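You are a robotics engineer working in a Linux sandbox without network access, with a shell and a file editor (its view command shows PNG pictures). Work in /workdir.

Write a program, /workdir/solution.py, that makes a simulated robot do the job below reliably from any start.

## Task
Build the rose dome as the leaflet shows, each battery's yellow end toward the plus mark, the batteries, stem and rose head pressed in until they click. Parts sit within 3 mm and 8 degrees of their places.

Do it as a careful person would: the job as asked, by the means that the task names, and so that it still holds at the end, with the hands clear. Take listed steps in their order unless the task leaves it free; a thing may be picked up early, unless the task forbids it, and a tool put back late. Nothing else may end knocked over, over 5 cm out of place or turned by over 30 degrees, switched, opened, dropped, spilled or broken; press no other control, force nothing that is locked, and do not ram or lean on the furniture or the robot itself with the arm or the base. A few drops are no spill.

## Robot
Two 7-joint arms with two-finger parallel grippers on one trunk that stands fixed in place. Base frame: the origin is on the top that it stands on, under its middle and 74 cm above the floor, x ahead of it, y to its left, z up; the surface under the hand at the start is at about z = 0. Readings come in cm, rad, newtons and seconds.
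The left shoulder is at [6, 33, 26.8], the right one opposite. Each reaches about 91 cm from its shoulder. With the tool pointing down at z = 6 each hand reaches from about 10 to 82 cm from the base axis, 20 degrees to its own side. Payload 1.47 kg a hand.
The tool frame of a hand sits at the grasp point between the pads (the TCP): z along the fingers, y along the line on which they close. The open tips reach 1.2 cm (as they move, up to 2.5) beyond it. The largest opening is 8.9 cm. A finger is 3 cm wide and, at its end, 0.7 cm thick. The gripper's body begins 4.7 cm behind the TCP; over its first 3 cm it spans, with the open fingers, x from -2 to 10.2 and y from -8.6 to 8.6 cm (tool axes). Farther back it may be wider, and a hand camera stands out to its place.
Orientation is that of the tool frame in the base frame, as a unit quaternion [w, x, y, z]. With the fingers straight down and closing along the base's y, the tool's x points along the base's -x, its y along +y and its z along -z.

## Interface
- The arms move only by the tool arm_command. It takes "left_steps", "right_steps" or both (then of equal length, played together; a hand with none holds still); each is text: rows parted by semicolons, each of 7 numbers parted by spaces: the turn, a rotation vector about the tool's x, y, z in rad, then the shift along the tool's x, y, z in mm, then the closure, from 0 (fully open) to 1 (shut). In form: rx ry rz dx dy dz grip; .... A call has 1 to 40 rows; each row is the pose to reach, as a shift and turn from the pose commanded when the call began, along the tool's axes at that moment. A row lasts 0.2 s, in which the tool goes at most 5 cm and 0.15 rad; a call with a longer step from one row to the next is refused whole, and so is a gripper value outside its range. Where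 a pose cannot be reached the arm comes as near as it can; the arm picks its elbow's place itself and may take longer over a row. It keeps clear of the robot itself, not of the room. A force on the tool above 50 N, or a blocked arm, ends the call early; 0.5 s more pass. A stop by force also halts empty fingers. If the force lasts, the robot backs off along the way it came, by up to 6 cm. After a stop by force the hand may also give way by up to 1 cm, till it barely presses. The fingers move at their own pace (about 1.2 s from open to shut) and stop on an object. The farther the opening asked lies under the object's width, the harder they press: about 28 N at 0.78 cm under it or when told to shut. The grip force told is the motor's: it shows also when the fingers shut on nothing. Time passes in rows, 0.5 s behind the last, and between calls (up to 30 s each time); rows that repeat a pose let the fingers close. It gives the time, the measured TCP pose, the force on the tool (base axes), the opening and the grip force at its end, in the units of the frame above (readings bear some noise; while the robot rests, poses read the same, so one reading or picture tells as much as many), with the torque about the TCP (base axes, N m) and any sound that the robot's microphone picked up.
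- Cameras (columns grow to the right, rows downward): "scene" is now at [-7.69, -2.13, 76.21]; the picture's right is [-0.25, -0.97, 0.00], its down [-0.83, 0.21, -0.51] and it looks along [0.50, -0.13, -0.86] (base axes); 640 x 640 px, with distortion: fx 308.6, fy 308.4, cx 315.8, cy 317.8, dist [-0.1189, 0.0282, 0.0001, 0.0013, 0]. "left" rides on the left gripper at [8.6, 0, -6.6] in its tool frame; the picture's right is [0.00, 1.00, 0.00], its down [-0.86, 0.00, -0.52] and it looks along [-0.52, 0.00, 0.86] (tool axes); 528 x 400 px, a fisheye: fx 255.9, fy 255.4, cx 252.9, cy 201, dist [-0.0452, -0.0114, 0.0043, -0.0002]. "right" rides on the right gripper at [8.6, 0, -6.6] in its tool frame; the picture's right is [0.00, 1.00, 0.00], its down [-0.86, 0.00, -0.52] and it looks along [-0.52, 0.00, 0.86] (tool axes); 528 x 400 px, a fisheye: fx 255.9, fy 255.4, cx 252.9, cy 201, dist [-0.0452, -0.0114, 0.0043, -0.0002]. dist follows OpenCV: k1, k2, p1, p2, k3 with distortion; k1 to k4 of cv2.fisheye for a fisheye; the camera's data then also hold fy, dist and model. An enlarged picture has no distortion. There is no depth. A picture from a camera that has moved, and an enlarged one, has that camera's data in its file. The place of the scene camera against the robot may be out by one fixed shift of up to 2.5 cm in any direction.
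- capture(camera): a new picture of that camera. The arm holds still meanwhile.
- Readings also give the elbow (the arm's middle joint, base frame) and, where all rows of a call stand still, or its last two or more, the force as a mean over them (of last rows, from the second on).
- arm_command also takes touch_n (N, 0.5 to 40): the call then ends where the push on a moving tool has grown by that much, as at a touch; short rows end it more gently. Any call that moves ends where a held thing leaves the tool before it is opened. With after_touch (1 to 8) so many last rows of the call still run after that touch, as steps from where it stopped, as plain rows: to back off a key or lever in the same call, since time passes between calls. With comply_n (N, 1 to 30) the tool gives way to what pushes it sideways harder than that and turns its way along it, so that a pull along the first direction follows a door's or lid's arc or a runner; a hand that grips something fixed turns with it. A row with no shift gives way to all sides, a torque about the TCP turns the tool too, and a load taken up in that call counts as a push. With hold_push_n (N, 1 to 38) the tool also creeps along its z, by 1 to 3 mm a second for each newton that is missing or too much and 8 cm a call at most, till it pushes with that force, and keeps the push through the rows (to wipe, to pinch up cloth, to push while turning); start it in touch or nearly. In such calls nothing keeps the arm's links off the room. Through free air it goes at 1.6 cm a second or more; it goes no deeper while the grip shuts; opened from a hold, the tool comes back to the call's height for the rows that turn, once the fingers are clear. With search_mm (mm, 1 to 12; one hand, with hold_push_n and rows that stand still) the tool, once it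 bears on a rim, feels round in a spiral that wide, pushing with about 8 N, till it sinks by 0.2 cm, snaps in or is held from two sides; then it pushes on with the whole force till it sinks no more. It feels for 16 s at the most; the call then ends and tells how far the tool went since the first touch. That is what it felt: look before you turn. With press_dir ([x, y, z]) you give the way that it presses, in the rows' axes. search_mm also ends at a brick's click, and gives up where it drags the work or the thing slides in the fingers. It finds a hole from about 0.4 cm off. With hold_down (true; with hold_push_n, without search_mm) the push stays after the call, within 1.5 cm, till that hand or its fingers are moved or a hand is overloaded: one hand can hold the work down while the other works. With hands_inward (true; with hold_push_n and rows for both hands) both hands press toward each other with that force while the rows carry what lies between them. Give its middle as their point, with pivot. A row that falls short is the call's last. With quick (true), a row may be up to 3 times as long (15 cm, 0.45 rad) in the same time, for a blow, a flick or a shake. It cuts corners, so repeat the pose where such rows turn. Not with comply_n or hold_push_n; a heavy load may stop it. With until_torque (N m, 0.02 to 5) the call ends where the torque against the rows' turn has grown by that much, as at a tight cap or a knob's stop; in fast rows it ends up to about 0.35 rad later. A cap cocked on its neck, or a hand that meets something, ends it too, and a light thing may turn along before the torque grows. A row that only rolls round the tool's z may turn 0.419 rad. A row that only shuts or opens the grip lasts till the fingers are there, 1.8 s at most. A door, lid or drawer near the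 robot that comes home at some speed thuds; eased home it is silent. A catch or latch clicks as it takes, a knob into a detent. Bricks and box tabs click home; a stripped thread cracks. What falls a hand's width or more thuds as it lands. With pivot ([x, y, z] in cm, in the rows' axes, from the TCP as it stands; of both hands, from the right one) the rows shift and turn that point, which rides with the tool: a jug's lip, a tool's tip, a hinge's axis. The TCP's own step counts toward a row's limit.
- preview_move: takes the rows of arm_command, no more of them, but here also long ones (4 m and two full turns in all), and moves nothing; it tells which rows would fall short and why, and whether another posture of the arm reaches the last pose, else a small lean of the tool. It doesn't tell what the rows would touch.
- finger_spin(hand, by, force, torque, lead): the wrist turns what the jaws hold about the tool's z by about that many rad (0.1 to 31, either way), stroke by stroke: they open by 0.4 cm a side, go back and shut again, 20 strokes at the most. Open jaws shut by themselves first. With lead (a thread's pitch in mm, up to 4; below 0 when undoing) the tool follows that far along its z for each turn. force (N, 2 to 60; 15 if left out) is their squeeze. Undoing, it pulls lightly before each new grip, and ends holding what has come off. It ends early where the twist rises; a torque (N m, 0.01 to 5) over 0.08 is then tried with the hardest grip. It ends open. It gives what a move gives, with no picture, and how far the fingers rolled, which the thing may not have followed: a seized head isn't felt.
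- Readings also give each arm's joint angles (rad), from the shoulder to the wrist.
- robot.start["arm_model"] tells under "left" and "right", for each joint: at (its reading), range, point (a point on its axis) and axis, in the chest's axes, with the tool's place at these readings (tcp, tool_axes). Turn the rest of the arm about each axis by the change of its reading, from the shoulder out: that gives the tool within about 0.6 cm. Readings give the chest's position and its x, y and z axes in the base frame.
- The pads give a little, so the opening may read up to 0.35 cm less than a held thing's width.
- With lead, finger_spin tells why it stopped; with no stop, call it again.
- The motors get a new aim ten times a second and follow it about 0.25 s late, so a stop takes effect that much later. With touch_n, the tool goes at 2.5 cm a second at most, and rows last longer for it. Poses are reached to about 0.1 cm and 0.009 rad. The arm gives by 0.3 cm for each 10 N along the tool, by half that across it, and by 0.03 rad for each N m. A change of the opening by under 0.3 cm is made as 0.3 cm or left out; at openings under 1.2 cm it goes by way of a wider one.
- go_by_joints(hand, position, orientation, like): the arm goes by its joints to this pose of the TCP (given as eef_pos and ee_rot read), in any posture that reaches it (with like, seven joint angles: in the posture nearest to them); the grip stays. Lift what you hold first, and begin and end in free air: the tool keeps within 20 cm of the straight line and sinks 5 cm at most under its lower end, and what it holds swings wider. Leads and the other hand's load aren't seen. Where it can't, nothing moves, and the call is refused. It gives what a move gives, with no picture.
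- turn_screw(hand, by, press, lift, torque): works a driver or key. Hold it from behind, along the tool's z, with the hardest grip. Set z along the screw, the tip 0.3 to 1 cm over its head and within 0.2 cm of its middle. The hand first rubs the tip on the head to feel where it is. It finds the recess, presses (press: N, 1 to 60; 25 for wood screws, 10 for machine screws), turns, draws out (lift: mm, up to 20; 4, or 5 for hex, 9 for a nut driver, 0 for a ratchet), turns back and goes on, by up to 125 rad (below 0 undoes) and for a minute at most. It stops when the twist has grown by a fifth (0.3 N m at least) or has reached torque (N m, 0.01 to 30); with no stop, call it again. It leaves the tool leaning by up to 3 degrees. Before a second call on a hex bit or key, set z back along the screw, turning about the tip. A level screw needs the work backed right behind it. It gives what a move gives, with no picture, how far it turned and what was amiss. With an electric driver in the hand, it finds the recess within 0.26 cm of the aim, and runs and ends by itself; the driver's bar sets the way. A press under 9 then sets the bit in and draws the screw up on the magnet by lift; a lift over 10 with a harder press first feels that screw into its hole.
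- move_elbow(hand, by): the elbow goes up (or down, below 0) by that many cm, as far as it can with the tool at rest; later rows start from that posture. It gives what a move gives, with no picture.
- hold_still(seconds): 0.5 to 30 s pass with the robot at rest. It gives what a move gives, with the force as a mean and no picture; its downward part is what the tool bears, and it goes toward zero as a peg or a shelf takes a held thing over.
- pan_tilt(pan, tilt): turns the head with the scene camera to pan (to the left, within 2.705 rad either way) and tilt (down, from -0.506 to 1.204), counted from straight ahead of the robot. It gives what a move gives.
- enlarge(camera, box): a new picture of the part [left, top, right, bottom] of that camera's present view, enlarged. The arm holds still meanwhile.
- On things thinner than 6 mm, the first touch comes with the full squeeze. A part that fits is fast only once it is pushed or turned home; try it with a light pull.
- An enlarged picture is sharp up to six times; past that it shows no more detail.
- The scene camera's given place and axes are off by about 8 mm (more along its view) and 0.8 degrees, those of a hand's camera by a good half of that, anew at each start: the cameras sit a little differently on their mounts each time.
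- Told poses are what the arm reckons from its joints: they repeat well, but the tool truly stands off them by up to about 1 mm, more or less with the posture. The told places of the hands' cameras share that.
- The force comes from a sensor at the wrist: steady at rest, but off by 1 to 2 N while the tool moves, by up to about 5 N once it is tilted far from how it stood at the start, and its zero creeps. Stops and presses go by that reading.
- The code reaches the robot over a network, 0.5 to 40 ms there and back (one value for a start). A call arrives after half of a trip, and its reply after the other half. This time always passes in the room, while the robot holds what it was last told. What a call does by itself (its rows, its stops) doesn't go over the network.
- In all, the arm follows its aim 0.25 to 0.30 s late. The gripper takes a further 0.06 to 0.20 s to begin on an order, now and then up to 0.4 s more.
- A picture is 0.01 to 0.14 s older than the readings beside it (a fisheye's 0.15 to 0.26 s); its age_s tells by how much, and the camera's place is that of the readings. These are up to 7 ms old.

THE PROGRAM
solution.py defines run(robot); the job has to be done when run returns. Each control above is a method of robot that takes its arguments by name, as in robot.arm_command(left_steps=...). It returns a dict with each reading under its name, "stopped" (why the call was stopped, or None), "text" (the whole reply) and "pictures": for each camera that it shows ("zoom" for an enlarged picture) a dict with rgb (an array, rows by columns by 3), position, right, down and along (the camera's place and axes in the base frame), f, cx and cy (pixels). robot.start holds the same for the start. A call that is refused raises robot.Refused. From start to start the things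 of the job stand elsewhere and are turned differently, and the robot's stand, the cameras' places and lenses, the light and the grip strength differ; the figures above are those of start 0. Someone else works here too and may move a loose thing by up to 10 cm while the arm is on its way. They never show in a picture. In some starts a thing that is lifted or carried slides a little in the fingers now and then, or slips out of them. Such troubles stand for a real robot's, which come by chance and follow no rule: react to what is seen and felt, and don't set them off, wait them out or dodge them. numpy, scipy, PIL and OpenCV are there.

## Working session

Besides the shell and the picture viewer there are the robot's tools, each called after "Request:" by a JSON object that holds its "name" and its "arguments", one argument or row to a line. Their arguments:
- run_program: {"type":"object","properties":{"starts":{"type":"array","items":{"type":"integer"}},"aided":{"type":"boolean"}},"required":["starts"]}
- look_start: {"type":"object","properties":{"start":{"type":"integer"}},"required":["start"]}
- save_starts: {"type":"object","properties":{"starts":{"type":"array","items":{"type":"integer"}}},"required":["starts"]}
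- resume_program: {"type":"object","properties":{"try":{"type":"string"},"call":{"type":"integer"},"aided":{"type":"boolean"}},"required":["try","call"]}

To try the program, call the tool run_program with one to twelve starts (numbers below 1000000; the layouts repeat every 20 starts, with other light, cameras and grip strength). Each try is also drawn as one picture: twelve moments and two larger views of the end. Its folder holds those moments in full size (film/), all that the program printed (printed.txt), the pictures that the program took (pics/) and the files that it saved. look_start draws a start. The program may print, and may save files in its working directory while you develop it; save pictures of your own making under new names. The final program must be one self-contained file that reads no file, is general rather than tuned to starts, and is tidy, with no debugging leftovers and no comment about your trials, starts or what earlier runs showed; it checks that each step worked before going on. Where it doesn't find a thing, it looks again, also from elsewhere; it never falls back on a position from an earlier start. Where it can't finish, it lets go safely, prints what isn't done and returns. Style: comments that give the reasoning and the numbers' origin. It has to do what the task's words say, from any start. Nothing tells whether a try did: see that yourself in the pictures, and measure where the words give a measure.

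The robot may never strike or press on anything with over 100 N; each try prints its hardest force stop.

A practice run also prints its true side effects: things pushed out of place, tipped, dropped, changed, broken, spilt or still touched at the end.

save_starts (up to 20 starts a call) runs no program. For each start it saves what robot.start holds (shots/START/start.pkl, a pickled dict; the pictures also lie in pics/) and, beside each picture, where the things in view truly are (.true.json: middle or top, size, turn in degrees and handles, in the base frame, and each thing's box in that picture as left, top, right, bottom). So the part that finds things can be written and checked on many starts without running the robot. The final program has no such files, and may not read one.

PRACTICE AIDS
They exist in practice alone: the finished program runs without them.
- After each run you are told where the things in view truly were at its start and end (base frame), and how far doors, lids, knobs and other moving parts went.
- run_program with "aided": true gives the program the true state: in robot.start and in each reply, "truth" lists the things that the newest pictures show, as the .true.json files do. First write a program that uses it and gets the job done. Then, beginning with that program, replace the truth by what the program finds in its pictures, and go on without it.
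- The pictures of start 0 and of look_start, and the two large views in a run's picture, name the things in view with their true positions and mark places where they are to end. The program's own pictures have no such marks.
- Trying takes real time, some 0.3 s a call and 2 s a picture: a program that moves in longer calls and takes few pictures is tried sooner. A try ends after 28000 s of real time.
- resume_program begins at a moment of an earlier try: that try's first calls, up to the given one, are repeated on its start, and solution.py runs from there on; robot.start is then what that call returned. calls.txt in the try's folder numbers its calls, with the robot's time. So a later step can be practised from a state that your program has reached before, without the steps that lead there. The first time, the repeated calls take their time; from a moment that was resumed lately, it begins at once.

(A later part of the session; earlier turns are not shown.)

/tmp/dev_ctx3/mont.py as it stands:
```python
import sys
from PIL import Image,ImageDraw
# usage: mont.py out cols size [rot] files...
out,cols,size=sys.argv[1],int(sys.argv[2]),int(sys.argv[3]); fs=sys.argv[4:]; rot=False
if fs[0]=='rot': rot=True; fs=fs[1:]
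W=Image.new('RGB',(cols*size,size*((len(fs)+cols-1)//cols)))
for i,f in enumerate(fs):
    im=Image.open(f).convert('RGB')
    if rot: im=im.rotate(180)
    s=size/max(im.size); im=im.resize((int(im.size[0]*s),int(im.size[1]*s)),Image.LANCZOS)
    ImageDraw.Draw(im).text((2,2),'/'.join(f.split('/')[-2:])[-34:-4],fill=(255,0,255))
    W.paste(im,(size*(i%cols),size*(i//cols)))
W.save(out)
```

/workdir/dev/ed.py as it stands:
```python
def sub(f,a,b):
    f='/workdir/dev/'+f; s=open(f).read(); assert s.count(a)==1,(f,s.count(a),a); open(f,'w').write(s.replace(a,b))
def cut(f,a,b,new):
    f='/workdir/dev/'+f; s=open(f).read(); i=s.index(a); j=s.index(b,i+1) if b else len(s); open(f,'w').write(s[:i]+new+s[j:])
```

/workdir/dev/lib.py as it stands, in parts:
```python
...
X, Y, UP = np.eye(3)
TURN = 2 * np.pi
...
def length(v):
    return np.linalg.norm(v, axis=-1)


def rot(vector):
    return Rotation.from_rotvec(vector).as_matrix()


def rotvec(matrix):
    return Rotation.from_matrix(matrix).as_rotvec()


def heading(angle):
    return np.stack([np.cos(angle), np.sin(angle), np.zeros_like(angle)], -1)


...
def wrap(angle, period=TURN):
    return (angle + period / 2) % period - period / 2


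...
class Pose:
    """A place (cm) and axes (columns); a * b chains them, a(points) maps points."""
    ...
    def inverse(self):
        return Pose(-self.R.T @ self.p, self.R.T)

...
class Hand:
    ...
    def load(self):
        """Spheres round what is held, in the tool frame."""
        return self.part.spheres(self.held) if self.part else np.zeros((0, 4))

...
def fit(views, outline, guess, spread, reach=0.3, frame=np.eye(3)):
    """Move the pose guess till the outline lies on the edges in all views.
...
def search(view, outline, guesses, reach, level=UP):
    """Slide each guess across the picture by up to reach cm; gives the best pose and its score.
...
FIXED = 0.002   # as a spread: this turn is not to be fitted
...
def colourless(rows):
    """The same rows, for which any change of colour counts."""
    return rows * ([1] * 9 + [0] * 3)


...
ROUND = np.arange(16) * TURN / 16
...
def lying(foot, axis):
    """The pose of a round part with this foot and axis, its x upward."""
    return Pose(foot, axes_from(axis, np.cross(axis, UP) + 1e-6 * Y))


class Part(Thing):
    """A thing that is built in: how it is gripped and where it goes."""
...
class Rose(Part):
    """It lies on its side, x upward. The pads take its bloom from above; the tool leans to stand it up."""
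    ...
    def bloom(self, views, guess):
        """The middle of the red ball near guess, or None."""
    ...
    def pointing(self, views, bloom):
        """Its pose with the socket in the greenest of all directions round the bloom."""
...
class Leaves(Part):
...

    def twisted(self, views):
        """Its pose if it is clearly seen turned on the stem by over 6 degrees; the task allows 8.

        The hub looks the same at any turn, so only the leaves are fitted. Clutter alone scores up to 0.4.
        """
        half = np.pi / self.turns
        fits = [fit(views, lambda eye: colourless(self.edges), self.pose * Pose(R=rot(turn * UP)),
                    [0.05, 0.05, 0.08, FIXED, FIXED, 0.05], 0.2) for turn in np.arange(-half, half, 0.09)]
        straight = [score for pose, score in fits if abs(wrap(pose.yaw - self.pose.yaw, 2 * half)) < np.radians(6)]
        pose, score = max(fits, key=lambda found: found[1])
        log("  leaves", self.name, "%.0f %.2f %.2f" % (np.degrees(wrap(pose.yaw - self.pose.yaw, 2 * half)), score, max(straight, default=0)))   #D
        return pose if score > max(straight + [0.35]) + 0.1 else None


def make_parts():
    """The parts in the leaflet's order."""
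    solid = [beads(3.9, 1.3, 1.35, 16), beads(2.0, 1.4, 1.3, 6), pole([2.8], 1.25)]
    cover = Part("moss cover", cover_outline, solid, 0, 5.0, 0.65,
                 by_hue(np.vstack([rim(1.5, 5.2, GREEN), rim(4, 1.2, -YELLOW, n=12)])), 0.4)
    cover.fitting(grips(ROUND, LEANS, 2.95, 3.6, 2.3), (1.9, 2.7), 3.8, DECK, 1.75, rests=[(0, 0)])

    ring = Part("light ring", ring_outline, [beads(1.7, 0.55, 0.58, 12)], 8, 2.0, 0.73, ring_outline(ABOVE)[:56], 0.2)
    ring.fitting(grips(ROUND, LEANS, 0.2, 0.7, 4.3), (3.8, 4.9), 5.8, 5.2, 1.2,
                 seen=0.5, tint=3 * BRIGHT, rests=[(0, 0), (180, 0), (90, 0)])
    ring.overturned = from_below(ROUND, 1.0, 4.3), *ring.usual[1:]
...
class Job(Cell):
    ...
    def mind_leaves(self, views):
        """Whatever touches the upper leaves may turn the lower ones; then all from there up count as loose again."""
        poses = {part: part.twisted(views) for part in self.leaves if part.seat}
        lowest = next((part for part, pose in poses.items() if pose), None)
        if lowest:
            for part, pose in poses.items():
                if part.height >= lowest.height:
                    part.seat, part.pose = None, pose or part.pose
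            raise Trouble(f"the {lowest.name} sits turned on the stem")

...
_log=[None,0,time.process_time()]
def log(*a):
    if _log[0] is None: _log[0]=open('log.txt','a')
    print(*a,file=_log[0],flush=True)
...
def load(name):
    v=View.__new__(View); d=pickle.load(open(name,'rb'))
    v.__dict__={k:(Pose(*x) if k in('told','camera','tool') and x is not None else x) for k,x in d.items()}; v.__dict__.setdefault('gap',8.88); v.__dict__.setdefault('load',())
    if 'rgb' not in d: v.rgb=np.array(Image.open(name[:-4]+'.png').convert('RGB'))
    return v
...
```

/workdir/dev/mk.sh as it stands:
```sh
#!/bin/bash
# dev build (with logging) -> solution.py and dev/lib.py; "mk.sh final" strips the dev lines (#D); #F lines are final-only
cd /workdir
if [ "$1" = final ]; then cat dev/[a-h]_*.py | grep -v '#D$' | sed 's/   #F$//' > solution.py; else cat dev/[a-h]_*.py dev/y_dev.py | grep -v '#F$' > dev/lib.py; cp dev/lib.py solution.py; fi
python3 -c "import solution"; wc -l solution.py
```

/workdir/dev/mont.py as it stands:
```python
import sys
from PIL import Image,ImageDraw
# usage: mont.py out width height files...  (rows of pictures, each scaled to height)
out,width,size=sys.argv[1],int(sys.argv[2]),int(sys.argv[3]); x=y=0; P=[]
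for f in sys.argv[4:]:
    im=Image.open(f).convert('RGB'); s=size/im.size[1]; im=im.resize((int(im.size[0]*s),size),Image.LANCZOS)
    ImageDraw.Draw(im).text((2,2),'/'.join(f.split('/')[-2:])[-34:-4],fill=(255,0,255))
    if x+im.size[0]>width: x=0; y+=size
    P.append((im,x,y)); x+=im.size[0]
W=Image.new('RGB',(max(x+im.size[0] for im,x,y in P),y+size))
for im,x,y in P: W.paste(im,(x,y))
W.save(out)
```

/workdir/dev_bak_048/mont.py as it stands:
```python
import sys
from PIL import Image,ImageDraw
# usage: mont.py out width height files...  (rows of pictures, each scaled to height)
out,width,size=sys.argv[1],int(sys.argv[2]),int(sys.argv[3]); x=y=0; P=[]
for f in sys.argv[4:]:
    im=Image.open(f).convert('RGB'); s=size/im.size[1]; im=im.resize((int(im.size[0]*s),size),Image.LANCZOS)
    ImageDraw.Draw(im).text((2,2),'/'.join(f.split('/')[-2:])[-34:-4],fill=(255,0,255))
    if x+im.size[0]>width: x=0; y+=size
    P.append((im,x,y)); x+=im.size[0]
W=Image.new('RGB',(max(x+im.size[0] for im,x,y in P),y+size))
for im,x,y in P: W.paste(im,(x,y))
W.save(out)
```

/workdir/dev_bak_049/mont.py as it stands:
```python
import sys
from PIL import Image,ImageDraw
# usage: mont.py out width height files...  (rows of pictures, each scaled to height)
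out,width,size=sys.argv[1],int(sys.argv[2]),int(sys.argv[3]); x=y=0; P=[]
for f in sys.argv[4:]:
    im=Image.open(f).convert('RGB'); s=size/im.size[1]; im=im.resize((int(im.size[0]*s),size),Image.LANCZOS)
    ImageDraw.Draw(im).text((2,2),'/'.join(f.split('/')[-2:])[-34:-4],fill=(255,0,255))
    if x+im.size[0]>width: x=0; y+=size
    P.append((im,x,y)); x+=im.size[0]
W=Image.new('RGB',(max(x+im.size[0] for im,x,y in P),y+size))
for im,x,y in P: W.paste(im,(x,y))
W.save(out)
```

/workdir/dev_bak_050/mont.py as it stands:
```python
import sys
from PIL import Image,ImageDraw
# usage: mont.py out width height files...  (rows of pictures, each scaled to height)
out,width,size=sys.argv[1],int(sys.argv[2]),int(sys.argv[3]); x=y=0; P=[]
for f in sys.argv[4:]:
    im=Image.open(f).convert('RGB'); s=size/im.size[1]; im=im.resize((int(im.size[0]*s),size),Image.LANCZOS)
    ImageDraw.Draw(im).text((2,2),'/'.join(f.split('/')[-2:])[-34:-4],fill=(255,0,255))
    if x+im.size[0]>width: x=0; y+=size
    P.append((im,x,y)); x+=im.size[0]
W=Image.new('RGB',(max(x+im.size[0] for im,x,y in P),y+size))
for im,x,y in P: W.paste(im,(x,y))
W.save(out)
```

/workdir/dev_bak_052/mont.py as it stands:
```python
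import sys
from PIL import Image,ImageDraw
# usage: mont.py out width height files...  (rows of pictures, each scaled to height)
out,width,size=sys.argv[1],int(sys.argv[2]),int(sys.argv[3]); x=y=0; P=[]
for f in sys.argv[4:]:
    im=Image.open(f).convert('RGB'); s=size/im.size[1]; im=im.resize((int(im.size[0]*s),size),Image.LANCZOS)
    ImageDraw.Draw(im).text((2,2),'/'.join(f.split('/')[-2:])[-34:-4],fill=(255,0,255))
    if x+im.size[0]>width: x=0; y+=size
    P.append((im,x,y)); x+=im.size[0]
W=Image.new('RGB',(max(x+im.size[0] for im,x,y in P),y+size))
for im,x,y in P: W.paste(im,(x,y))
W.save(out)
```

```bash
cd /workdir; python3 - <<'E'
import sys; sys.path.insert(0,'dev')
from ed import *
cut('e_things.py','    def twisted(self, views):','\n\ndef make_parts():','''    def twist(self, views, due, span, within):
        """Its pose if it is clearly seen turned on its hub by more than within (and up to span), else None.

        The hub looks the same at any turn, so only the leaves are fitted. Clutter alone scores up to 0.4.
        """
        fits = [fit(views, lambda eye: colourless(self.edges), due * Pose(R=rot(turn * UP)),
                    [0.05, 0.05, 0.08, FIXED, FIXED, 0.05], 0.2, due.R) for turn in np.arange(-span, span, 0.09)]
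        straight = [score for pose, score in fits if abs(wrap((due.inverse() * pose).yaw, TURN / self.turns)) < within]
        pose, score = max(fits, key=lambda found: found[1])
        log("  leaves", self.name, "%.0f %.2f %.2f" % (np.degrees(wrap((due.inverse() * pose).yaw, TURN / self.turns)), score, max(straight, default=0)))   #D
        return pose if score > max(straight + [0.35]) + 0.1 else None

    def gauge_held(self, view, guess):
        """The hub may roll between the pads while they close."""
        pose, score = super().gauge_held(view, guess)
        rolled = self.twist([view], pose, 0.54, np.radians(3))
        return super().gauge_held(view, rolled) if rolled else (pose, score)
''')
sub('h_job.py','''        poses = {part: part.twisted(views) for part in self.leaves if part.seat}
''','''        # The task allows 8 degrees.
        poses = {part: part.twist(views, part.pose, np.pi / part.turns, np.radians(6)) for part in self.leaves if part.seat}
''')
E
cat dev/ed.py; sed -n 436,462p dev/e_things.py; dev/mk.sh
cat > /tmp/t4.py <<'E'
import sys,glob,pickle; sys.path.insert(0,'/workdir/dev')
import lib; from lib import *
lib._log[0]=open('/tmp/l.txt','w')
parts=make_parts(); P={'pair':parts[5],'trio':parts[6],'star':parts[7]}
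for nm in sys.argv[1:]:
  for f in sorted(glob.glob(f'/workdir/runs/05[02]_*/m*_held_{nm}.pkl')):
    v=load(f.replace('/m','/v')[:-4]+'0.pkl'); g=Pose(*pickle.load(open(f,'rb'))[0]); p=P[nm]
    a,s=Part.gauge_held(p,v,g); b,t=p.gauge_held(v,g); d=a.inverse()*b
    fits=[fit([v],lambda eye: colourless(p.edges),a*Pose(R=rot(turn*UP)),[0.05,0.05,0.08,FIXED,FIXED,0.05],0.2,a.R) for turn in np.arange(-.54,.54,.09)]
    q,u=max(fits,key=lambda f:f[1])
    print(f.split('/')[-2][:3],f.split('/')[-2][9:],nm,'%.2f %.2f'%(s,t),'best %.0f %.2f'%(np.degrees((a.inverse()*q).yaw),u),*(['CHANGED',d.p,np.degrees(rotvec(d.R)).round(1)] if length(rotvec(d.R))>1e-6 else []))
E
python3 /tmp/t4.py pair trio star | awk '{printf "%s | ", $0; if (NR%2==0) print ""}'
```

```text
def sub(f,a,b):
    f='/workdir/dev/'+f; s=open(f).read(); assert s.count(a)==1,(f,s.count(a),a); open(f,'w').write(s.replace(a,b))
def cut(f,a,b,new):
    f='/workdir/dev/'+f; s=open(f).read(); i=s.index(a); j=s.index(b,i+1) if b else len(s); open(f,'w').write(s[:i]+new+s[j:])
        self.overturned = from_below(gaps + np.pi, 0.75, 1.3), (1.0, 1.7), 2.7

    def twist(self, views, due, span, within):
        """Its pose if it is clearly seen turned on its hub by more than within (and up to span), else None.

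        The hub looks the same at any turn, so only the leaves are fitted. Clutter alone scores up to 0.4.
        """
        fits = [fit(views, lambda eye: colourless(self.edges), due * Pose(R=rot(turn * UP)),
                    [0.05, 0.05, 0.08, FIXED, FIXED, 0.05], 0.2, due.R) for turn in np.arange(-span, span, 0.09)]
        straight = [score for pose, score in fits if abs(wrap((due.inverse() * pose).yaw, TURN / self.turns)) < within]
        pose, score = max(fits, key=lambda found: found[1])
        log("  leaves", self.name, "%.0f %.2f %.2f" % (np.degrees(wrap((due.inverse() * pose).yaw, TURN / self.turns)), score, max(straight, default=0)))   #D
        return pose if score > max(straight + [0.35]) + 0.1 else None

    def gauge_held(self, view, guess):
        """The hub may roll between the pads while they close."""
        pose, score = super().gauge_held(view, guess)
        rolled = self.twist([view], pose, 0.54, np.radians(3))
        return super().gauge_held(view, rolled) if rolled else (pose, score)


def make_parts():
    """The parts in the leaflet's order."""
    solid = [beads(3.9, 1.3, 1.35, 16), beads(2.0, 1.4, 1.3, 6), pole([2.8], 1.25)]
    cover = Part("moss cover", cover_outline, solid, 0, 5.0, 0.65,
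                 by_hue(np.vstack([rim(1.5, 5.2, GREEN), rim(4, 1.2, -YELLOW, n=12)])), 0.4)
    cover.fitting(grips(ROUND, LEANS, 2.95, 3.6, 2.3), (1.9, 2.7), 3.8, DECK, 1.75, rests=[(0, 0)])
2706 solution.py
050 140 pair 0.65 0.65 best -0 0.76 | 050 140 pair 0.49 0.49 best 0 0.60 | 
050 141 pair 0.66 0.66 best -0 0.84 | 050 142 pair 0.58 0.58 best 0 0.51 | 
050 143 pair 0.35 0.35 best -0 0.56 | 050 144 pair 0.52 0.52 best -0 0.57 | 
050 145 pair 0.65 0.65 best -0 0.72 | 050 146 pair 0.54 0.54 best 0 0.64 | 
050 147 pair 0.55 0.55 best 0 0.67 | 050 148 pair 0.63 0.63 best -0 0.80 | 
050 149 pair 0.62 0.62 best -0 0.80 | 050 153 pair 0.30 0.30 best -0 0.72 | 
050 158 pair 0.66 0.66 best -0 0.84 | 052 150 pair 0.66 0.66 best 0 0.84 | 
052 151 pair 0.62 0.62 best -0 0.76 | 052 152 pair 0.61 0.61 best -0 0.84 | 
052 155 pair 0.44 0.44 best -0 0.88 | 052 156 pair 0.86 0.86 best 1 0.91 | 
052 156 pair 0.53 0.53 best 0 0.67 | 052 157 pair 0.47 0.47 best 0 0.60 | 
052 159 pair 0.55 0.55 best -0 0.65 | 052 160 pair 0.69 0.69 best 0 0.84 | 
052 161 pair 0.65 0.65 best -0 0.84 | 052 162 pair 0.44 0.52 best -14 0.48 CHANGED [-0.06  0.02 -0.02] [  0.6   0.1 -12.4] | 
052 162 pair 0.44 0.53 best -15 0.60 CHANGED [-0.06  0.   -0.02] [  0.1   0.8 -15.2] | 052 162 pair 0.65 0.65 best -0 0.83 | 
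052 164 pair 0.35 0.46 best 7 0.60 CHANGED [-0.01 -0.01 -0.01] [-0.1  0.5  6.4] | 052 164 pair 0.61 0.61 best -0 0.79 | 
050 140 trio 0.66 0.66 best -0 0.52 | 050 141 trio 0.60 0.60 best -1 0.52 | 
050 142 trio 0.62 0.62 best -0 0.58 | 050 143 trio 0.75 0.75 best -0 0.69 | 
050 144 trio 0.64 0.64 best -0 0.54 | 050 145 trio 0.68 0.68 best 0 0.59 | 
050 146 trio 0.58 0.58 best -8 0.52 | 050 146 trio 0.66 0.66 best 0 0.53 | 
050 147 trio 0.66 0.66 best 1 0.53 | 050 148 trio 0.65 0.65 best -1 0.58 | 
050 149 trio 0.67 0.67 best 1 0.55 | 050 153 trio 0.65 0.65 best -0 0.56 | 
050 158 trio 0.60 0.63 best -4 0.48 CHANGED [-0.  0. -0.] [-0.2 -0.2 -3.4] | 052 150 trio 0.64 0.64 best -0 0.67 | 
052 151 trio 0.67 0.67 best -0 0.57 | 052 152 trio 0.65 0.65 best -0 0.57 | 
052 155 trio 0.64 0.64 best -1 0.57 | 052 156 trio 0.69 0.69 best -1 0.62 | 
052 157 trio 0.61 0.61 best 0 0.61 | 052 159 trio 0.69 0.69 best -1 0.57 | 
052 160 trio 0.65 0.65 best -1 0.67 | 052 161 trio 0.55 0.55 best -0 0.48 | 
052 162 trio 0.65 0.65 best -0 0.55 | 052 164 trio 0.66 0.66 best 0 0.53 | 
050 140 star 0.49 0.49 best 0 0.68 | 050 141 star 0.54 0.54 best 1 0.51 | 
050 142 star 0.55 0.55 best -0 0.54 | 050 143 star 0.53 0.53 best -0 0.48 | 
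050 144 star 0.67 0.67 best -1 0.62 | 050 145 star 0.55 0.55 best 0 0.61 | 
050 146 star 0.64 0.64 best -1 0.70 | 050 147 star 0.53 0.53 best -0 0.64 | 
050 148 star 0.54 0.54 best -1 0.52 | 050 149 star 0.64 0.64 best -1 0.81 | 
050 153 star 0.57 0.57 best 1 0.76 | 050 158 star 0.51 0.51 best -4 0.45 | 
052 150 star 0.56 0.56 best -6 0.54 | 052 151 star 0.65 0.65 best -1 0.79 | 
052 152 star 0.52 0.52 best -0 0.64 | 052 155 star 0.55 0.55 best -0 0.65 | 
052 156 star 0.57 0.57 best -1 0.51 | 052 157 star 0.53 0.53 best -0 0.56 | 
052 159 star 0.55 0.55 best -1 0.59 | 052 160 star 0.53 0.53 best 2 0.69 | 
052 161 star 0.58 0.58 best 1 0.59 | 052 162 star 0.60 0.60 best -1 0.68 | 
052 164 star 0.61 0.61 best -1 0.68 | 
```

```bash
cd /workdir; grep VERDICT runs/050_start158/log.txt; awk '/===== leaf pair/{f=1} /===== leaf trio/{f=0} f' runs/052_start156/log.txt | grep -v "^  \[\|^  rest" | cut -c1-200 | sed -n 1,60p; echo; awk '/===== rose/{f=1} /===== dome/{f=0} f' runs/052_start156/log.txt | grep -v "^  \[\|^  rest\|  press" | cut -c1-330 | head -14
```

```text
===== leaf pair 456.6
plan leaf pair 4 [(4.6, 'l', 0.42, 1.4), (5.1, 'l', -0.42, 1.4), (7.1, 'l', 0.6, 1.2)]
glance dome left [ 42.45 -35.97   0.  ] missing []
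glance leaf pair left [55.57 26.99  0.  ] missing []
plan leaf pair 4 [(4.7, 'l', 0.42, 1.4), (5.2, 'l', -0.42, 1.4), (7.0, 'l', 0.6, 1.2)]
gauge [55.6  27.08 -0.05] moved [ 0.03  0.09 -0.05] yaw 32.4 tilt 0.0 score 0.66
closed 0.0 22.6 off [0.01 0.04 0.07] F [-0.1 -0.6  0.1]
TROUBLE leaf pair the fingers closed to 0.0 cm, and not on it
===== leaf pair 479.6
plan leaf pair 4 [(5.1, 'l', -0.42, 1.35), (7.1, 'l', 0.6, 1.15), (7.1, 'l', 0.42, 1.35)]
glance dome left [ 42.45 -35.97   0.  ] missing []
MOVED leaf pair [55.6  27.08 -0.05] [65.1  29.08  0.  ]
glance leaf pair left [65.1  29.08  0.  ] missing []
plan leaf pair 0 []
plan leaf pair 0 []
plan leaf pair 0 []
plan leaf pair 0 []
MAKE WAY leaf pair
plan leaf pair 0 []
glance dome left [ 42.45 -35.97   0.  ] missing []
glance leaf pair left [65.1  29.08  0.  ] missing []
plan leaf pair 0 []
lowered [ 0.01 -0.03  0.07] F [-0.2  0.2  0.6] M [0.05, -0.02, 0.01] 0.0 3
dragged [ 0.01 -0.03  0.07] [-2.78  6.89 -1.79] [ 0.1 -3.   4.2]
FIND leaf pair
glance dome left [ 42.45 -35.97   0.  ] missing []
size up leaf pair [22.24 63.38  3.91] tilt 156 score 0.07
size up leaf pair [65.33 29.93  0.61] tilt 71 score 0.71
plan leaf pair 3 [(3.9, 'l', -1.15, 0.65), (4.1, 'l', -1.24, 0.68), (4.5, 'l', -1.3, 0.56)]
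glance dome left [ 42.45 -35.97   0.  ] missing []
plan leaf pair 3 [(4.0, 'l', -1.15, 0.65), (4.2, 'l', -1.24, 0.68), (4.5, 'l', -1.3, 0.56)]
gauge [65.41 29.91  0.49] moved [ 0.07 -0.01 -0.11] yaw -140.7 tilt 71.0 score 0.84
closed 1.36 28.1 off [-0.01 -0.04 -0.02] F [-0.3 -0.4  0. ]
base [27.76 -2.28 -0.  ] moved [ 0.07 -0.02 -0.  ] yaw 148.8 score 0.35 top [-0.03  0.06  0.01] 0.90
backdrop [-11.55  -4.78   0.  ]
held [-0.23  0.01 -0.06] [-0.22  1.2   0.17] score 0.86 gap 1.36
lowered [ 0.04 -0.02  1.86] F [-0.5 -0.3  1.6] M [0.02, -0.06, 0.05] 1.36 3
lowered [ 0.04 -0.03  1.85] F [-0.6 -0.1  3. ] M [0.02, -0.04, 0.0] 1.36 6
lowered [ 0.04 -0.03  1.87] F [-0.4 -0.7  1.9] M [0.01, -0.04, -0.01] 1.36 4
lowered [ 0.04 -0.03  1.86] F [-0.2 -0.7  2. ] M [0.01, -0.05, 0.02] 1.36 9
base [27.7  -2.17 -0.01] moved [-0.04  0.06 -0.02] yaw 148.8 score 0.63 top [ 0.02 -0.    0.  ] 0.95
  leaves leaf pair 18 0.84 0.16
TROUBLE leaf pair the leaf pair sits turned on the stem
===== leaf pair 675.2
plan leaf pair 16 [(4.9, 'l', 0.42, 8.16), (5.0, 'l', 0.42, 8.16), (5.0, 'l', -0.42, 8.16)]
glance dome left [ 42.45 -35.97   0.  ] missing []
plan leaf pair 16 [(4.8, 'l', 0.42, 8.16), (5.1, 'l', 0.42, 8.16), (5.3, 'l', -0.42, 8.16)]
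gauge [27.68 -2.2   6.81] moved [-0.03 -0.05  0.04] yaw -12.9 tilt 0.0 score 0.59
closed 1.36 27.5 off [ 0.04 -0.03 -0.01] F [-0.7 -3.   0.7]
base [27.72 -2.27 -0.01] moved [ 0.  -0.1 -0. ] yaw 148.8 score 0.74 top [-0.01  0.02 -0.  ] 1.00
backdrop [-5.74 13.86  0.  ]
held [ 0.03 -0.    0.  ] [-0.03  0.74  1.52] score 0.53 gap 1.36
lowered [ 0.02 -0.   -0.01] F [0.  0.1 0.5] M [0.04, 0.01, -0.01] 1.36 3
base [27.74 -2.26 -0.01] moved [ 0.03 -0.01  0.  ] yaw 148.8 score 0.70 top [-0.  0. -0.] 0.90
  leaves leaf pair -1 0.66 0.66
inspect [0.03 0.04 0.01] turn 0.6 score 0.70
glance base left [27.74 -2.26  0.  ] missing []

===== rose head 859.0
plan rose head 6 [(4.2, 'l', 1.31, 0.66), (4.4, 'l', 1.48, 0.66), (6.3, 'l', 1.48, 0.33)]
glance dome left [ 42.45 -35.97   0.  ] missing []
glance rose head left [35.24 27.71  3.5 ] missing []
plan rose head 25 [(1.9, 'r', 1.13, 0.64), (2.5, 'l', 1.13, 0.64), (3.0, 'l', 0.96, 0.84)]
gauge [31.53 27.12  3.14] moved [ 0.27 -0.16  0.93] yaw -171.7 tilt 82.3 score 0.95
SHORT [36.87 27.82 11.54] [37.47 27.99 11.58] [ 1.02  1.29  0.08  0.31  0.11  1.69 -2.22] [4.55] [ 0.  -0.4  0. ] ['clock: 890.8', 'right hand out of reach, approached as far as the arm can: row 2 (row 2: the arm is stretched; short by 0.6 cm and 0.07 rad)', "right joints allow a turn about the tool's z of: [5.411, -0.873]"]
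TROUBLE rose head the right hand does not get through: the pose is out of reach
===== rose head 890.8
SHORT [36.83 27.67 12.65] [38.07 27.97 18.6 ] [ 1.    1.2   0.13  0.44  0.07  1.64 -2.21] [6.08] [ 0.  -0.6  0.2] ['clock: 893.1', 'right hand out of reach, approached as far as the arm can: row 2 (row 2: the arm is stretched; short by 0.9 cm and 0.0 rad)', "right joints allow a turn about the tool's z of: [5.411, -0.873]"]
plan rose head 23 [(1.5, 'r', 1.31, 0.92), (1.8, 'r', 1.48, 0.77), (2.5, 'r', 1.13, 0.54)]
glance dome right [ 42.7  -35.97   0.  ] missing []
glance rose head right [35.65 28.1   3.5 ] missing []
plan rose head 21 [(2.6, 'r', 1.48, 0.86), (2.8, 'l', 0.96, 0.8), (3.0, 'l', 0.79, 0.58)]
```

```bash
cd /workdir; awk '/===== rose/{f=1} /===== dome/{f=0} f' runs/052_start164/log.txt | grep -v "^  rest\|  press" | cut -c1-200 | awk '/^  \[/{printf "%s", $1 " "; next} {print}' | head -70; sed -n 311,396p dev/e_things.py
```

```text
===== rose head 734.2
plan rose head 21 [(2.0, 'l', 1.13, 0.57), (2.1, 'l', 1.31, 0.76), (2.3, 'l', 1.48, 0.73)]
[076_glance_dome glance dome left [ 41.72 -43.32   0.  ] missing []
[077_glance_head glance rose head left [49.89 32.79  2.5 ] missing []
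plan rose head 18 [(1.6, 'l', 1.13, 0.85), (1.7, 'l', 0.96, 0.72), (1.8, 'l', 0.79, 0.55)]
[078_take_head gauge [47.45 35.93  1.31] moved [ 0.1  -0.14 -0.53] yaw 125.5 tilt 73.6 score 0.98
closed 5.01 27.4 off [0.02 0.02 0.  ] F [ 0.3 -0.6  0.3]
SLIP rose head [47.56 16.19 10.01] 1.65 0.8 stopped (left hand): the held thing left the tool; the commanded pose is now the measured one
TROUBLE rose head the rose head has slipped out of the fingers
===== rose head 766.4
SHORT [49.25 13.54 19.86] [48.83 12.43 19.91] [0.4  0.14 0.   1.94 0.05 1.19 1.94] [9.09] [ 0.  -1.2 -0.1] ['clock: 769.5', "left joints allow a turn about the tool's z of: [5.061, -1.047]"]
FIND rose head
[079_glance_dome glance dome left [ 41.97 -43.32   0.  ] missing []
[080_find [081_rest_head size up rose head [48.02 21.3   1.85] tilt 82 score 0.30
[082_rest_head size up rose head [51.89 12.4   2.5 ] tilt 90 score 0.00
[083_find [084_find [085_find [086_find [087_find [088_find [089_find [090_find [091_find [092_find [093_find [094_find [095_find [096_find [097_rest_head size up rose head [41.   13.11  2.5 ] tilt 90 score 0.00
[098_find TROUBLE rose head the rose head is nowhere to be seen
===== rose head 950.3
FIND rose head
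[099_glance_dome glance dome left [ 41.97 -43.32   0.  ] missing []
[100_find [101_rest_head size up rose head [48.02 21.28  1.89] tilt 82 score 0.32
[102_find [103_find [104_find [105_find [106_find [107_find [108_find [109_find [110_find [111_find [112_find [113_find [114_find [115_find [116_rest_head size up rose head [42.8  13.11  2.5 ] tilt 90 score 0.00
[117_find TROUBLE rose head the rose head is nowhere to be seen
===== rose head 1120.0
FIND rose head
[118_glance_dome glance dome left [ 41.97 -43.32   0.  ] missing []
[119_find [120_rest_head size up rose head [48.05 21.29  1.44] tilt 76 score 0.51
plan rose head 26 [(1.2, 'r', 0.96, 1.2), (1.5, 'r', 1.13, 1.35), (1.6, 'l', 0.96, 1.2)]
[121_glance_dome glance dome right [ 41.97 -43.32   0.  ] missing []
[122_glance_head glance rose head right [51.23 19.12  2.5 ] missing []
plan rose head 26 [(0.9, 'r', 1.13, 1.48), (1.2, 'r', 1.31, 1.5), (1.3, 'r', 0.96, 1.31)]
[123_take_head gauge [48.07 21.33  1.32] moved [ 0.18 -0.04  0.02] yaw 142.8 tilt 76.4 score 1.00
closed 5.01 27.3 off [ 0.04  0.02 -0.  ] F [-0.8 -0.1  0.6]
[124_base base [ 21.77 -11.95  -0.02] moved [ 0.06  0.13 -0.02] yaw -96.6 score 0.55 top [ 0.   -0.   -0.01] 0.56
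  leaves leaf pair -0 0.60 0.60
  leaves leaf trio -1 0.67 0.67
  leaves sepal star -0 0.57 0.57
backdrop [0. 0. 0.]
[125_held_head held [ 0.06 -0.01 -0.16] [ 0.04  2.33 -0.1 ] score 1.00 gap 5.01
lowered [0.03 0.04 0.14] F [-0.2  0.1  2.6] M [-0.11, -0.05, 0.19] 5.01 3
HEARD snap
[126_base base [ 21.77 -11.94  -0.01] moved [0.01 0.01 0.02] yaw -96.6 score 0.72 top [ 0.  0. -0.] 0.72
[127_inspect_head inspect [0.13 0.42 0.59] turn 0.0 score 1.00
[128_glance_base glance base right [ 21.77 -11.94   0.  ] missing []
    def rolled(self, pose, post=None):
        """The same pose with the grips on top; beside the post they lean by 0.2 rad, so that the inner finger misses it."""
        along, middle = pose.R[:, 0], pose(CELL_R * UP)
        across = unit(np.cross(UP, along))
        roll = 0 if post is None else -0.2 * np.sign(across @ (middle - post))
        return Pose(middle, axes_from(np.cross(along, across), across) @ rot(roll * X)) * Pose(-CELL_R * UP)

    def lies(self, post):
        super().lies(post)
        self.pose = self.rolled(self.pose, post)

    def seats(self):
        return [self.rolled(Pose([0, side * CRADLE_Y, self.height]), np.zeros(3)) for side in (1, -1)]


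class Rose(Part):
    """It lies on its side, x upward. The pads take its bloom from above; the tool leans to stand it up."""

    middle = BLOOM_Z * UP
    askew = False

    def __init__(self):
        solid = [pole([BLOOM_Z], BLOOM_R), pole([0.6], 0.85), pole([1.8], 1.1)]
        super().__init__("rose head", socket_outline, solid, 0, 2.0, 0.85, by_hue(rim(BLOOM_R, 2.3, RED)), 0.4)
        made = []
        for lean in np.radians([35, 45, 55, 65, 75, 85]):
            for side in (0.0, 0.2, -0.2):
                R = pointing_down(side, lean)
                # The tips reach 1.3 cm past the bloom's middle.
                made.append((Pose(self.middle + R[:, 2] * (1.3 - tip_reach(5.0)), R), 2 * abs(lean - 0.9) + 5 * abs(side)))
        self.fitting(made, (4.0, 5.9), 7.0, 11.6, 0.9, click=True, green=True, play=1.6, tint=RED, rests=[(75, 0)])
        self.sideways = self.usual

    def bloom(self, views, guess):
        """The middle of the red ball near guess, or None."""
        points = []
        for view in views:
            red = view.shades[..., 0] - view.shades[..., 1:].max(-1) > 0.55
            pixels = np.argwhere(ndimage.binary_opening(red))[:, ::-1].astype(np.int32)
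            pixels = pixels[length(pixels - view.pixels(guess)) < 3.6 * view.scale(guess)]
            if len(pixels) < 6 * view.scale(guess) ** 2:   # its outline holds about 15 square cm
                return None
            hull = cv2.moments(cv2.convexHull(pixels))
            points.append(view.camera.p + view.rays(np.array([hull["m10"], hull["m01"]]) / hull["m00"]))
        return crossing([view.camera.p for view in views], points, guess)

    def pointing(self, views, bloom):
        """Its pose with the socket in the greenest of all directions round the bloom."""
        k = np.arange(1500) + 0.5   # a golden-angle spiral spreads directions evenly
        rise = 1 - 2 * k / len(k)
        ways = heading(2.39996 * k) * np.sqrt(1 - rise ** 2)[:, None] + UP * rise[:, None]
        ways = ways[ways[:, 2] > -0.42]   # lower, the socket would be in the table
        score = 0
        for view in views:
            green = view.shades[..., 1] - view.shades[..., 0]
            green = cv2.GaussianBlur(np.clip(green - np.median(green), 0, 0.3), (0, 0), 0.35 * view.scale(bloom))
            score = score + sample(green, view.pixels(bloom + 3.6 * ways)[:, None])[:, 0]
        return lying(bloom + BLOOM_Z * ways[score.argmax()], -ways[score.argmax()])

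    def from_scan(self, pose, view):
        return self.pointing([view], pose.p + BLOOM_R * UP)

    def gauge(self, views, guess):
        bloom = self.bloom(views, guess(self.middle))
        if bloom is None:
            return guess, 0.0
        if guess.tilt < 0.3:   # upright, it hides its socket
            return guess.shifted(bloom - guess(self.middle)), 1.0
        pose, score = fit(views, socket_outline, self.pointing(views, bloom), [0.3, 0.3, 0.3, 0.1, 0.1, 0.1], 0.4)
        return lying(pose.p, bloom - pose.p), score

    gauge_built = gauge

    def gauge_resting(self, views, place):
        return self.gauge(views, lying(place + BLOOM_R * UP + BLOOM_Z * X, -X))

    def extent(self, pose):
        return pose(np.vstack([np.zeros(3), self.middle + BLOOM_R * np.vstack([np.eye(3), -np.eye(3)])]))

    def gauge_held(self, view, guess):
        """Squeezed, the bloom stays where it is but may turn, so the socket is looked for all round."""
        found, _ = search(view, socket_outline, [guess], 1.3, view.camera.axis)
        pose, score = fit([view], socket_outline, found, [0.3, 0.3, 0.3, 0.1, 0.1, 0.1])
        return Pose(pose.p, between(guess.axis, guess(self.middle) - pose.p) @ guess.R), score
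```

```bash
cd /workdir; python3 dev/mont.py /tmp/m.png 1600 330 runs/052_start164/s08[01]_*.jpg runs/052_start164/s101_*.jpg runs/052_start164/s120_*.jpg; ls runs/050_start158 | head -3; tail -3 runs/050_start158/log.txt | cut -c1-250
```

```text
calls.txt
cp0.pkl
cp1.pkl
  [096_inspect_dome cpu 71]
inspect [-0.04 -0.07  0.  ] turn 0.0 score 0.80
END 856.2
```

View /tmp/m.png

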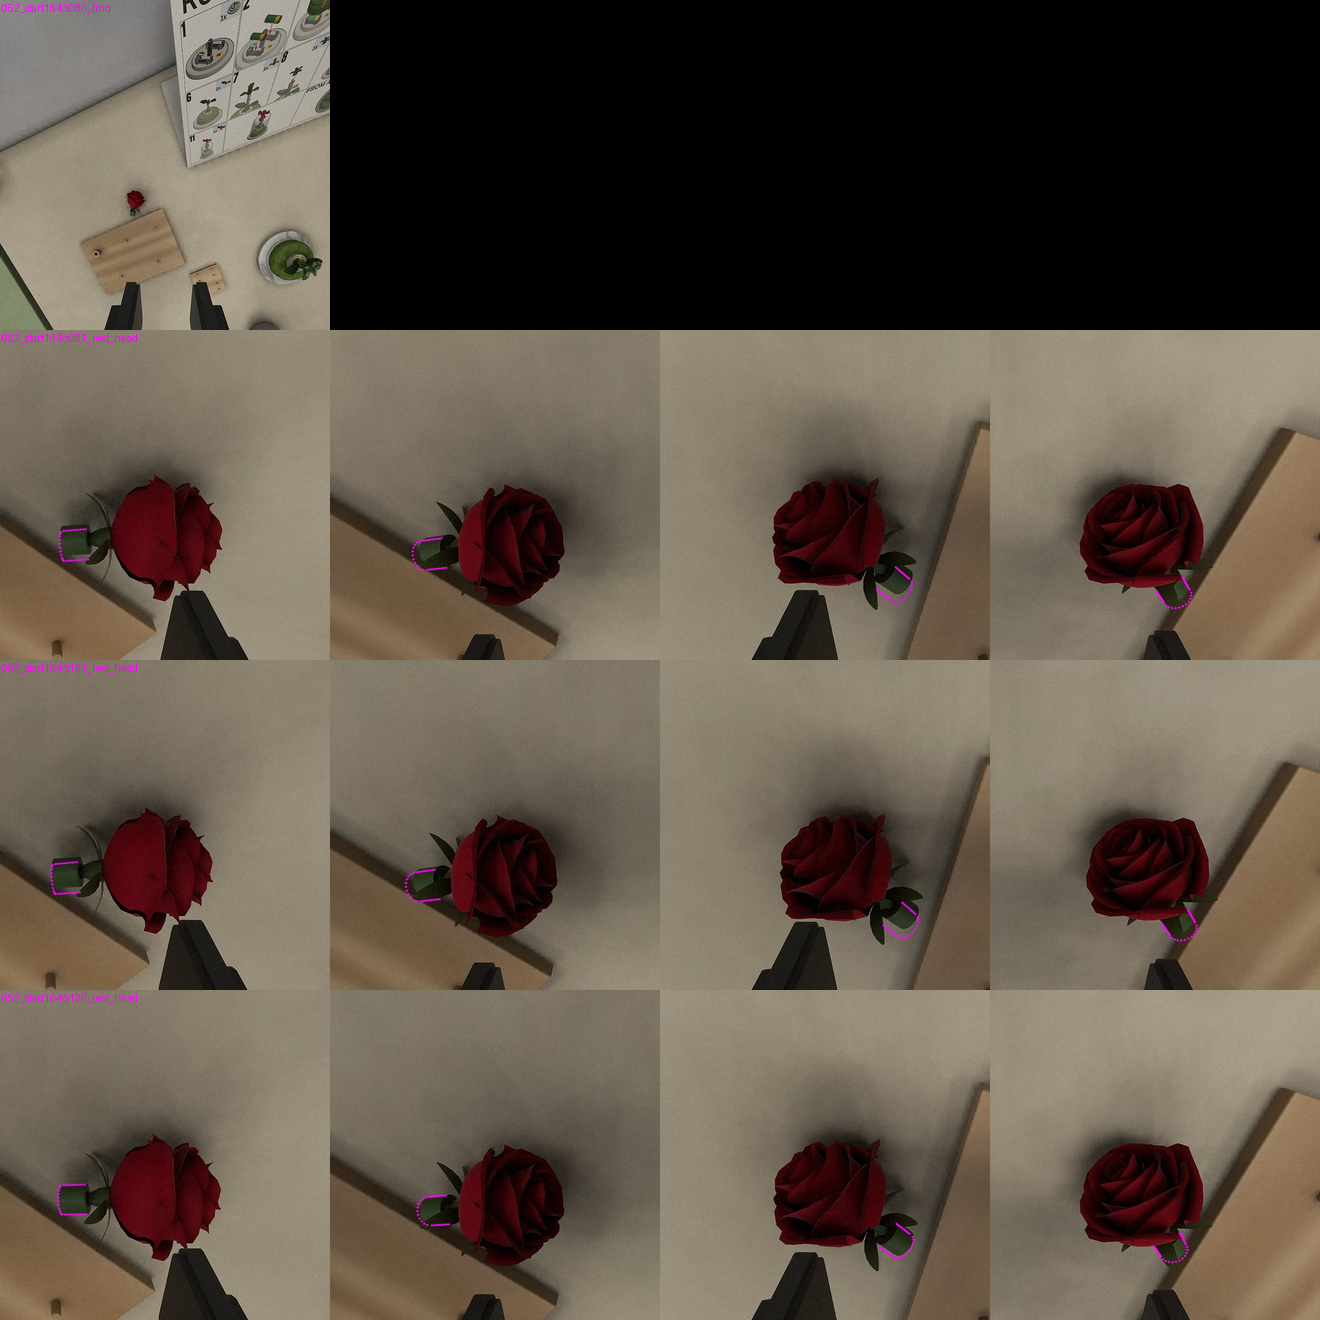

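```bash
cd /workdir; grep -n "^def locate" -A16 dev/c_cam.py; cat > /tmp/t5.py <<'E'
import sys,glob,pickle; sys.path.insert(0,'/workdir/dev')
import lib; from lib import *
lib._log[0]=open('/tmp/l.txt','w')
p=Rose()
fs=sorted(glob.glob('/workdir/runs/0[45]*/m*_rest_head.pkl'))+sorted(glob.glob('/workdir/runs/05[02]*/m*_take_head.pkl'))
for f in fs:
    V=[load(x) for x in sorted(glob.glob(f.replace('/m','/v')[:-4]+'?.pkl'))]; g=Pose(*pickle.load(open(f,'rb'))[0])
    b=p.bloom(V,g(p.middle))
    if b is None: continue
    t=time.time(); s0=p.pointing(V,b); sp=[0.3,0.3,0.3,0.1,0.1,0.1]
    a,s=fit(V,socket_outline,s0,sp,0.4)
    c,u=max((fit(V,socket_outline,lying(s0.p+d,b-s0.p-d),sp,0.4) for d in np.vstack([np.zeros(3),0.45*heading(ROUND[::4])@s0.R.T])),key=lambda f:f[1])
    print(f.split('/')[-2][:3],f.split('/')[-2][9:],f.split('_')[-2],'%.2f %.2f %.2f'%(s,u,length(a.p-c.p)),end=' | ')
E
python3 /tmp/t5.py; echo; python3 - <<'E'
import re
for l in open('/workdir/runs/050_start158/log.txt'):
    if re.search(r'trio|^held|^inspect',l): print(l.rstrip()[:150])
E
```

```text
274:def locate(views, outline, guesses, reach, spread):
275-    """Find an outline within reach cm of one of the guesses in each view, then fit it in all."""
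276-    found = [search(view, outline, guesses, reach) for view in views]
277-    best = max(found, key=lambda f: f[1])[0]
278-    middle = best.R @ outline(100 * UP)[:, :3].mean(0)
279-    points = [pose.p + middle for pose, _ in found]
280-    met = crossing([view.camera.p for view in views], points, best.p + middle) - middle
281-    if spread[2] > 0.1 and length(met - best.p) < 3 * spread[2] + 0.3:
282-        best = Pose(met, best.R)
283-    return fit(views, outline, best, spread)
284-
285-
286-def calibrate(views, found, guess, tool):
287-    """The camera's true pose in its told frame; gives that mount and the thing's pose.
288-
289-    All views but the last show one thing that stands on the table near the pose guess, the last
290-    one shows the hand's own fingertips with the tool at tool. found: their edges in each view.
049 2205 rest 0.96 0.96 0.01 | 050 144 rest 0.88 0.88 0.01 | 052 164 rest 0.31 0.69 0.51 | 052 164 rest 0.32 0.63 0.54 | 052 164 rest 0.51 0.66 0.13 | 050 140 take 0.97 0.98 0.05 | 050 140 take 0.98 0.98 0.00 | 050 141 take 1.00 1.00 0.00 | 050 142 take 0.77 0.78 0.01 | 050 142 take 0.98 1.00 0.01 | 050 143 take 1.00 1.00 0.00 | 050 144 take 0.90 0.90 0.05 | 050 144 take 0.99 0.99 0.01 | 050 144 take 1.00 1.00 0.00 | 050 145 take 0.82 0.82 0.00 | 050 145 take 1.00 1.00 0.00 | 050 146 take 0.79 0.79 0.00 | 050 146 take 1.00 1.00 0.00 | 050 147 take 0.51 0.89 0.84 | 050 148 take 0.85 0.85 0.00 | 050 148 take 0.97 0.97 0.02 | 050 148 take 1.00 1.00 0.00 | 050 149 take 0.95 0.95 0.00 | 050 153 take 0.94 0.94 0.00 | 050 153 take 1.00 1.00 0.00 | 050 158 take 1.00 1.00 0.00 | 052 150 take 1.00 1.00 0.00 | 052 151 take 0.98 0.98 0.00 | 052 152 take 0.90 0.90 0.00 | 052 152 take 1.00 1.00 0.00 | 052 155 take 1.00 1.00 0.00 | 052 156 take 0.95 0.95 0.00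 | 052 156 take 1.00 1.00 0.00 | 052 157 take 1.00 1.00 0.00 | 052 159 take 0.92 0.92 0.00 | 052 159 take 1.00 1.00 0.00 | 052 160 take 0.94 0.97 0.01 | 052 161 take 1.00 1.00 0.00 | 052 161 take 1.00 1.00 0.00 | 052 162 take 0.83 0.83 0.00 | 052 162 take 1.00 1.00 0.00 | 052 164 take 0.98 0.98 0.00 | 052 164 take 1.00 1.00 0.00 | 
things [('leaflet', [53.9, -1.0, 0.0]), ('board', [43.5, 35.6, 0.0]), ('rest', [28.4, 24.3, 0.0]), ('base', [22.3, 5.8, -0.0]), ('cover', [45.6, -14.6
held [-0.04  0.04  0.01] [ 0.03 -0.01  0.16] score 0.88 gap 1.44
inspect [-0.03  0.07  0.02] turn 0.9 score 0.49
held [-0.18 -0.12  0.01] [-0.02  0.04  1.17] score 0.89 gap 1.44
inspect [-0.01  0.03  0.04] turn 0.2 score 0.55
held [0.05 0.04 0.01] [-0.15  0.39  0.  ] score 0.72 gap 2.48
inspect [-0.06 -0.01 -0.09] turn 0.0 score 0.63
held [-0.02 -0.05 -0.01] [-1.07 -1.12 -3.72] score 0.64 gap 4.56
inspect [0.13 0.03 0.02] turn 2.3 score 0.96
held [-0.1  -0.08  0.  ] [-0.2  -2.45 -0.  ] score 0.95 gap 0.56
inspect [-0.   -0.01 -0.07] turn 0.0 score 0.83
held [-0.03 -0.05  0.  ] [0.19 0.17 0.43] score 0.66 gap 1.36
inspect [ 0.04 -0.03 -0.06] turn 4.5 score 0.78
===== leaf trio 531.7
plan leaf trio 28 [(2.9, 'l', 0.22, 0.73), (3.1, 'l', -0.0, 0.69), (3.1, 'l', 0.22, 0.73)]
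  [060_glance_trio cpu 47]
glance leaf trio left [26.9  45.62  0.  ] missing []
plan leaf trio 28 [(3.1, 'l', 0.22, 0.73), (3.3, 'l', 0.22, 0.73), (3.5, 'l', -0.0, 0.69)]
  [061_take_trio cpu 49]
  [063_held_trio cpu 50]
held [0.04 0.04 0.01] [ 0.1  -0.25  0.73] score 0.60 gap 4.77
  [065_inspect_trio cpu 51]
inspect [ 0.03 -0.05 -0.  ] turn 4.3 score 0.74
held [-0.1  -0.02  0.  ] [-0.03  0.28 -1.25] score 0.54 gap 3.44
inspect [ 0.06 -0.01 -0.15] turn 0.4 score 0.59
held [0.22 0.12 0.04] [-0.41  0.18  1.55] score 1.00 gap 5.04
inspect [ 0.07  0.01 -0.06] turn 0.0 score 1.00
held [ 0.22 -0.04  0.  ] [ 0.01 -0.07  0.  ] score 0.64 gap 2.21
inspect [-0.05 -0.06 -0.  ] turn 0.0 score 0.86
held [ 0.12 -0.03  0.  ] [-0.15  1.15  3.42] score 0.52 gap 2.21
inspect [-0.11  0.05 -0.07] turn 1.4 score 0.54
inspect [-0.04 -0.07  0.  ] turn 0.0 score 0.80
```

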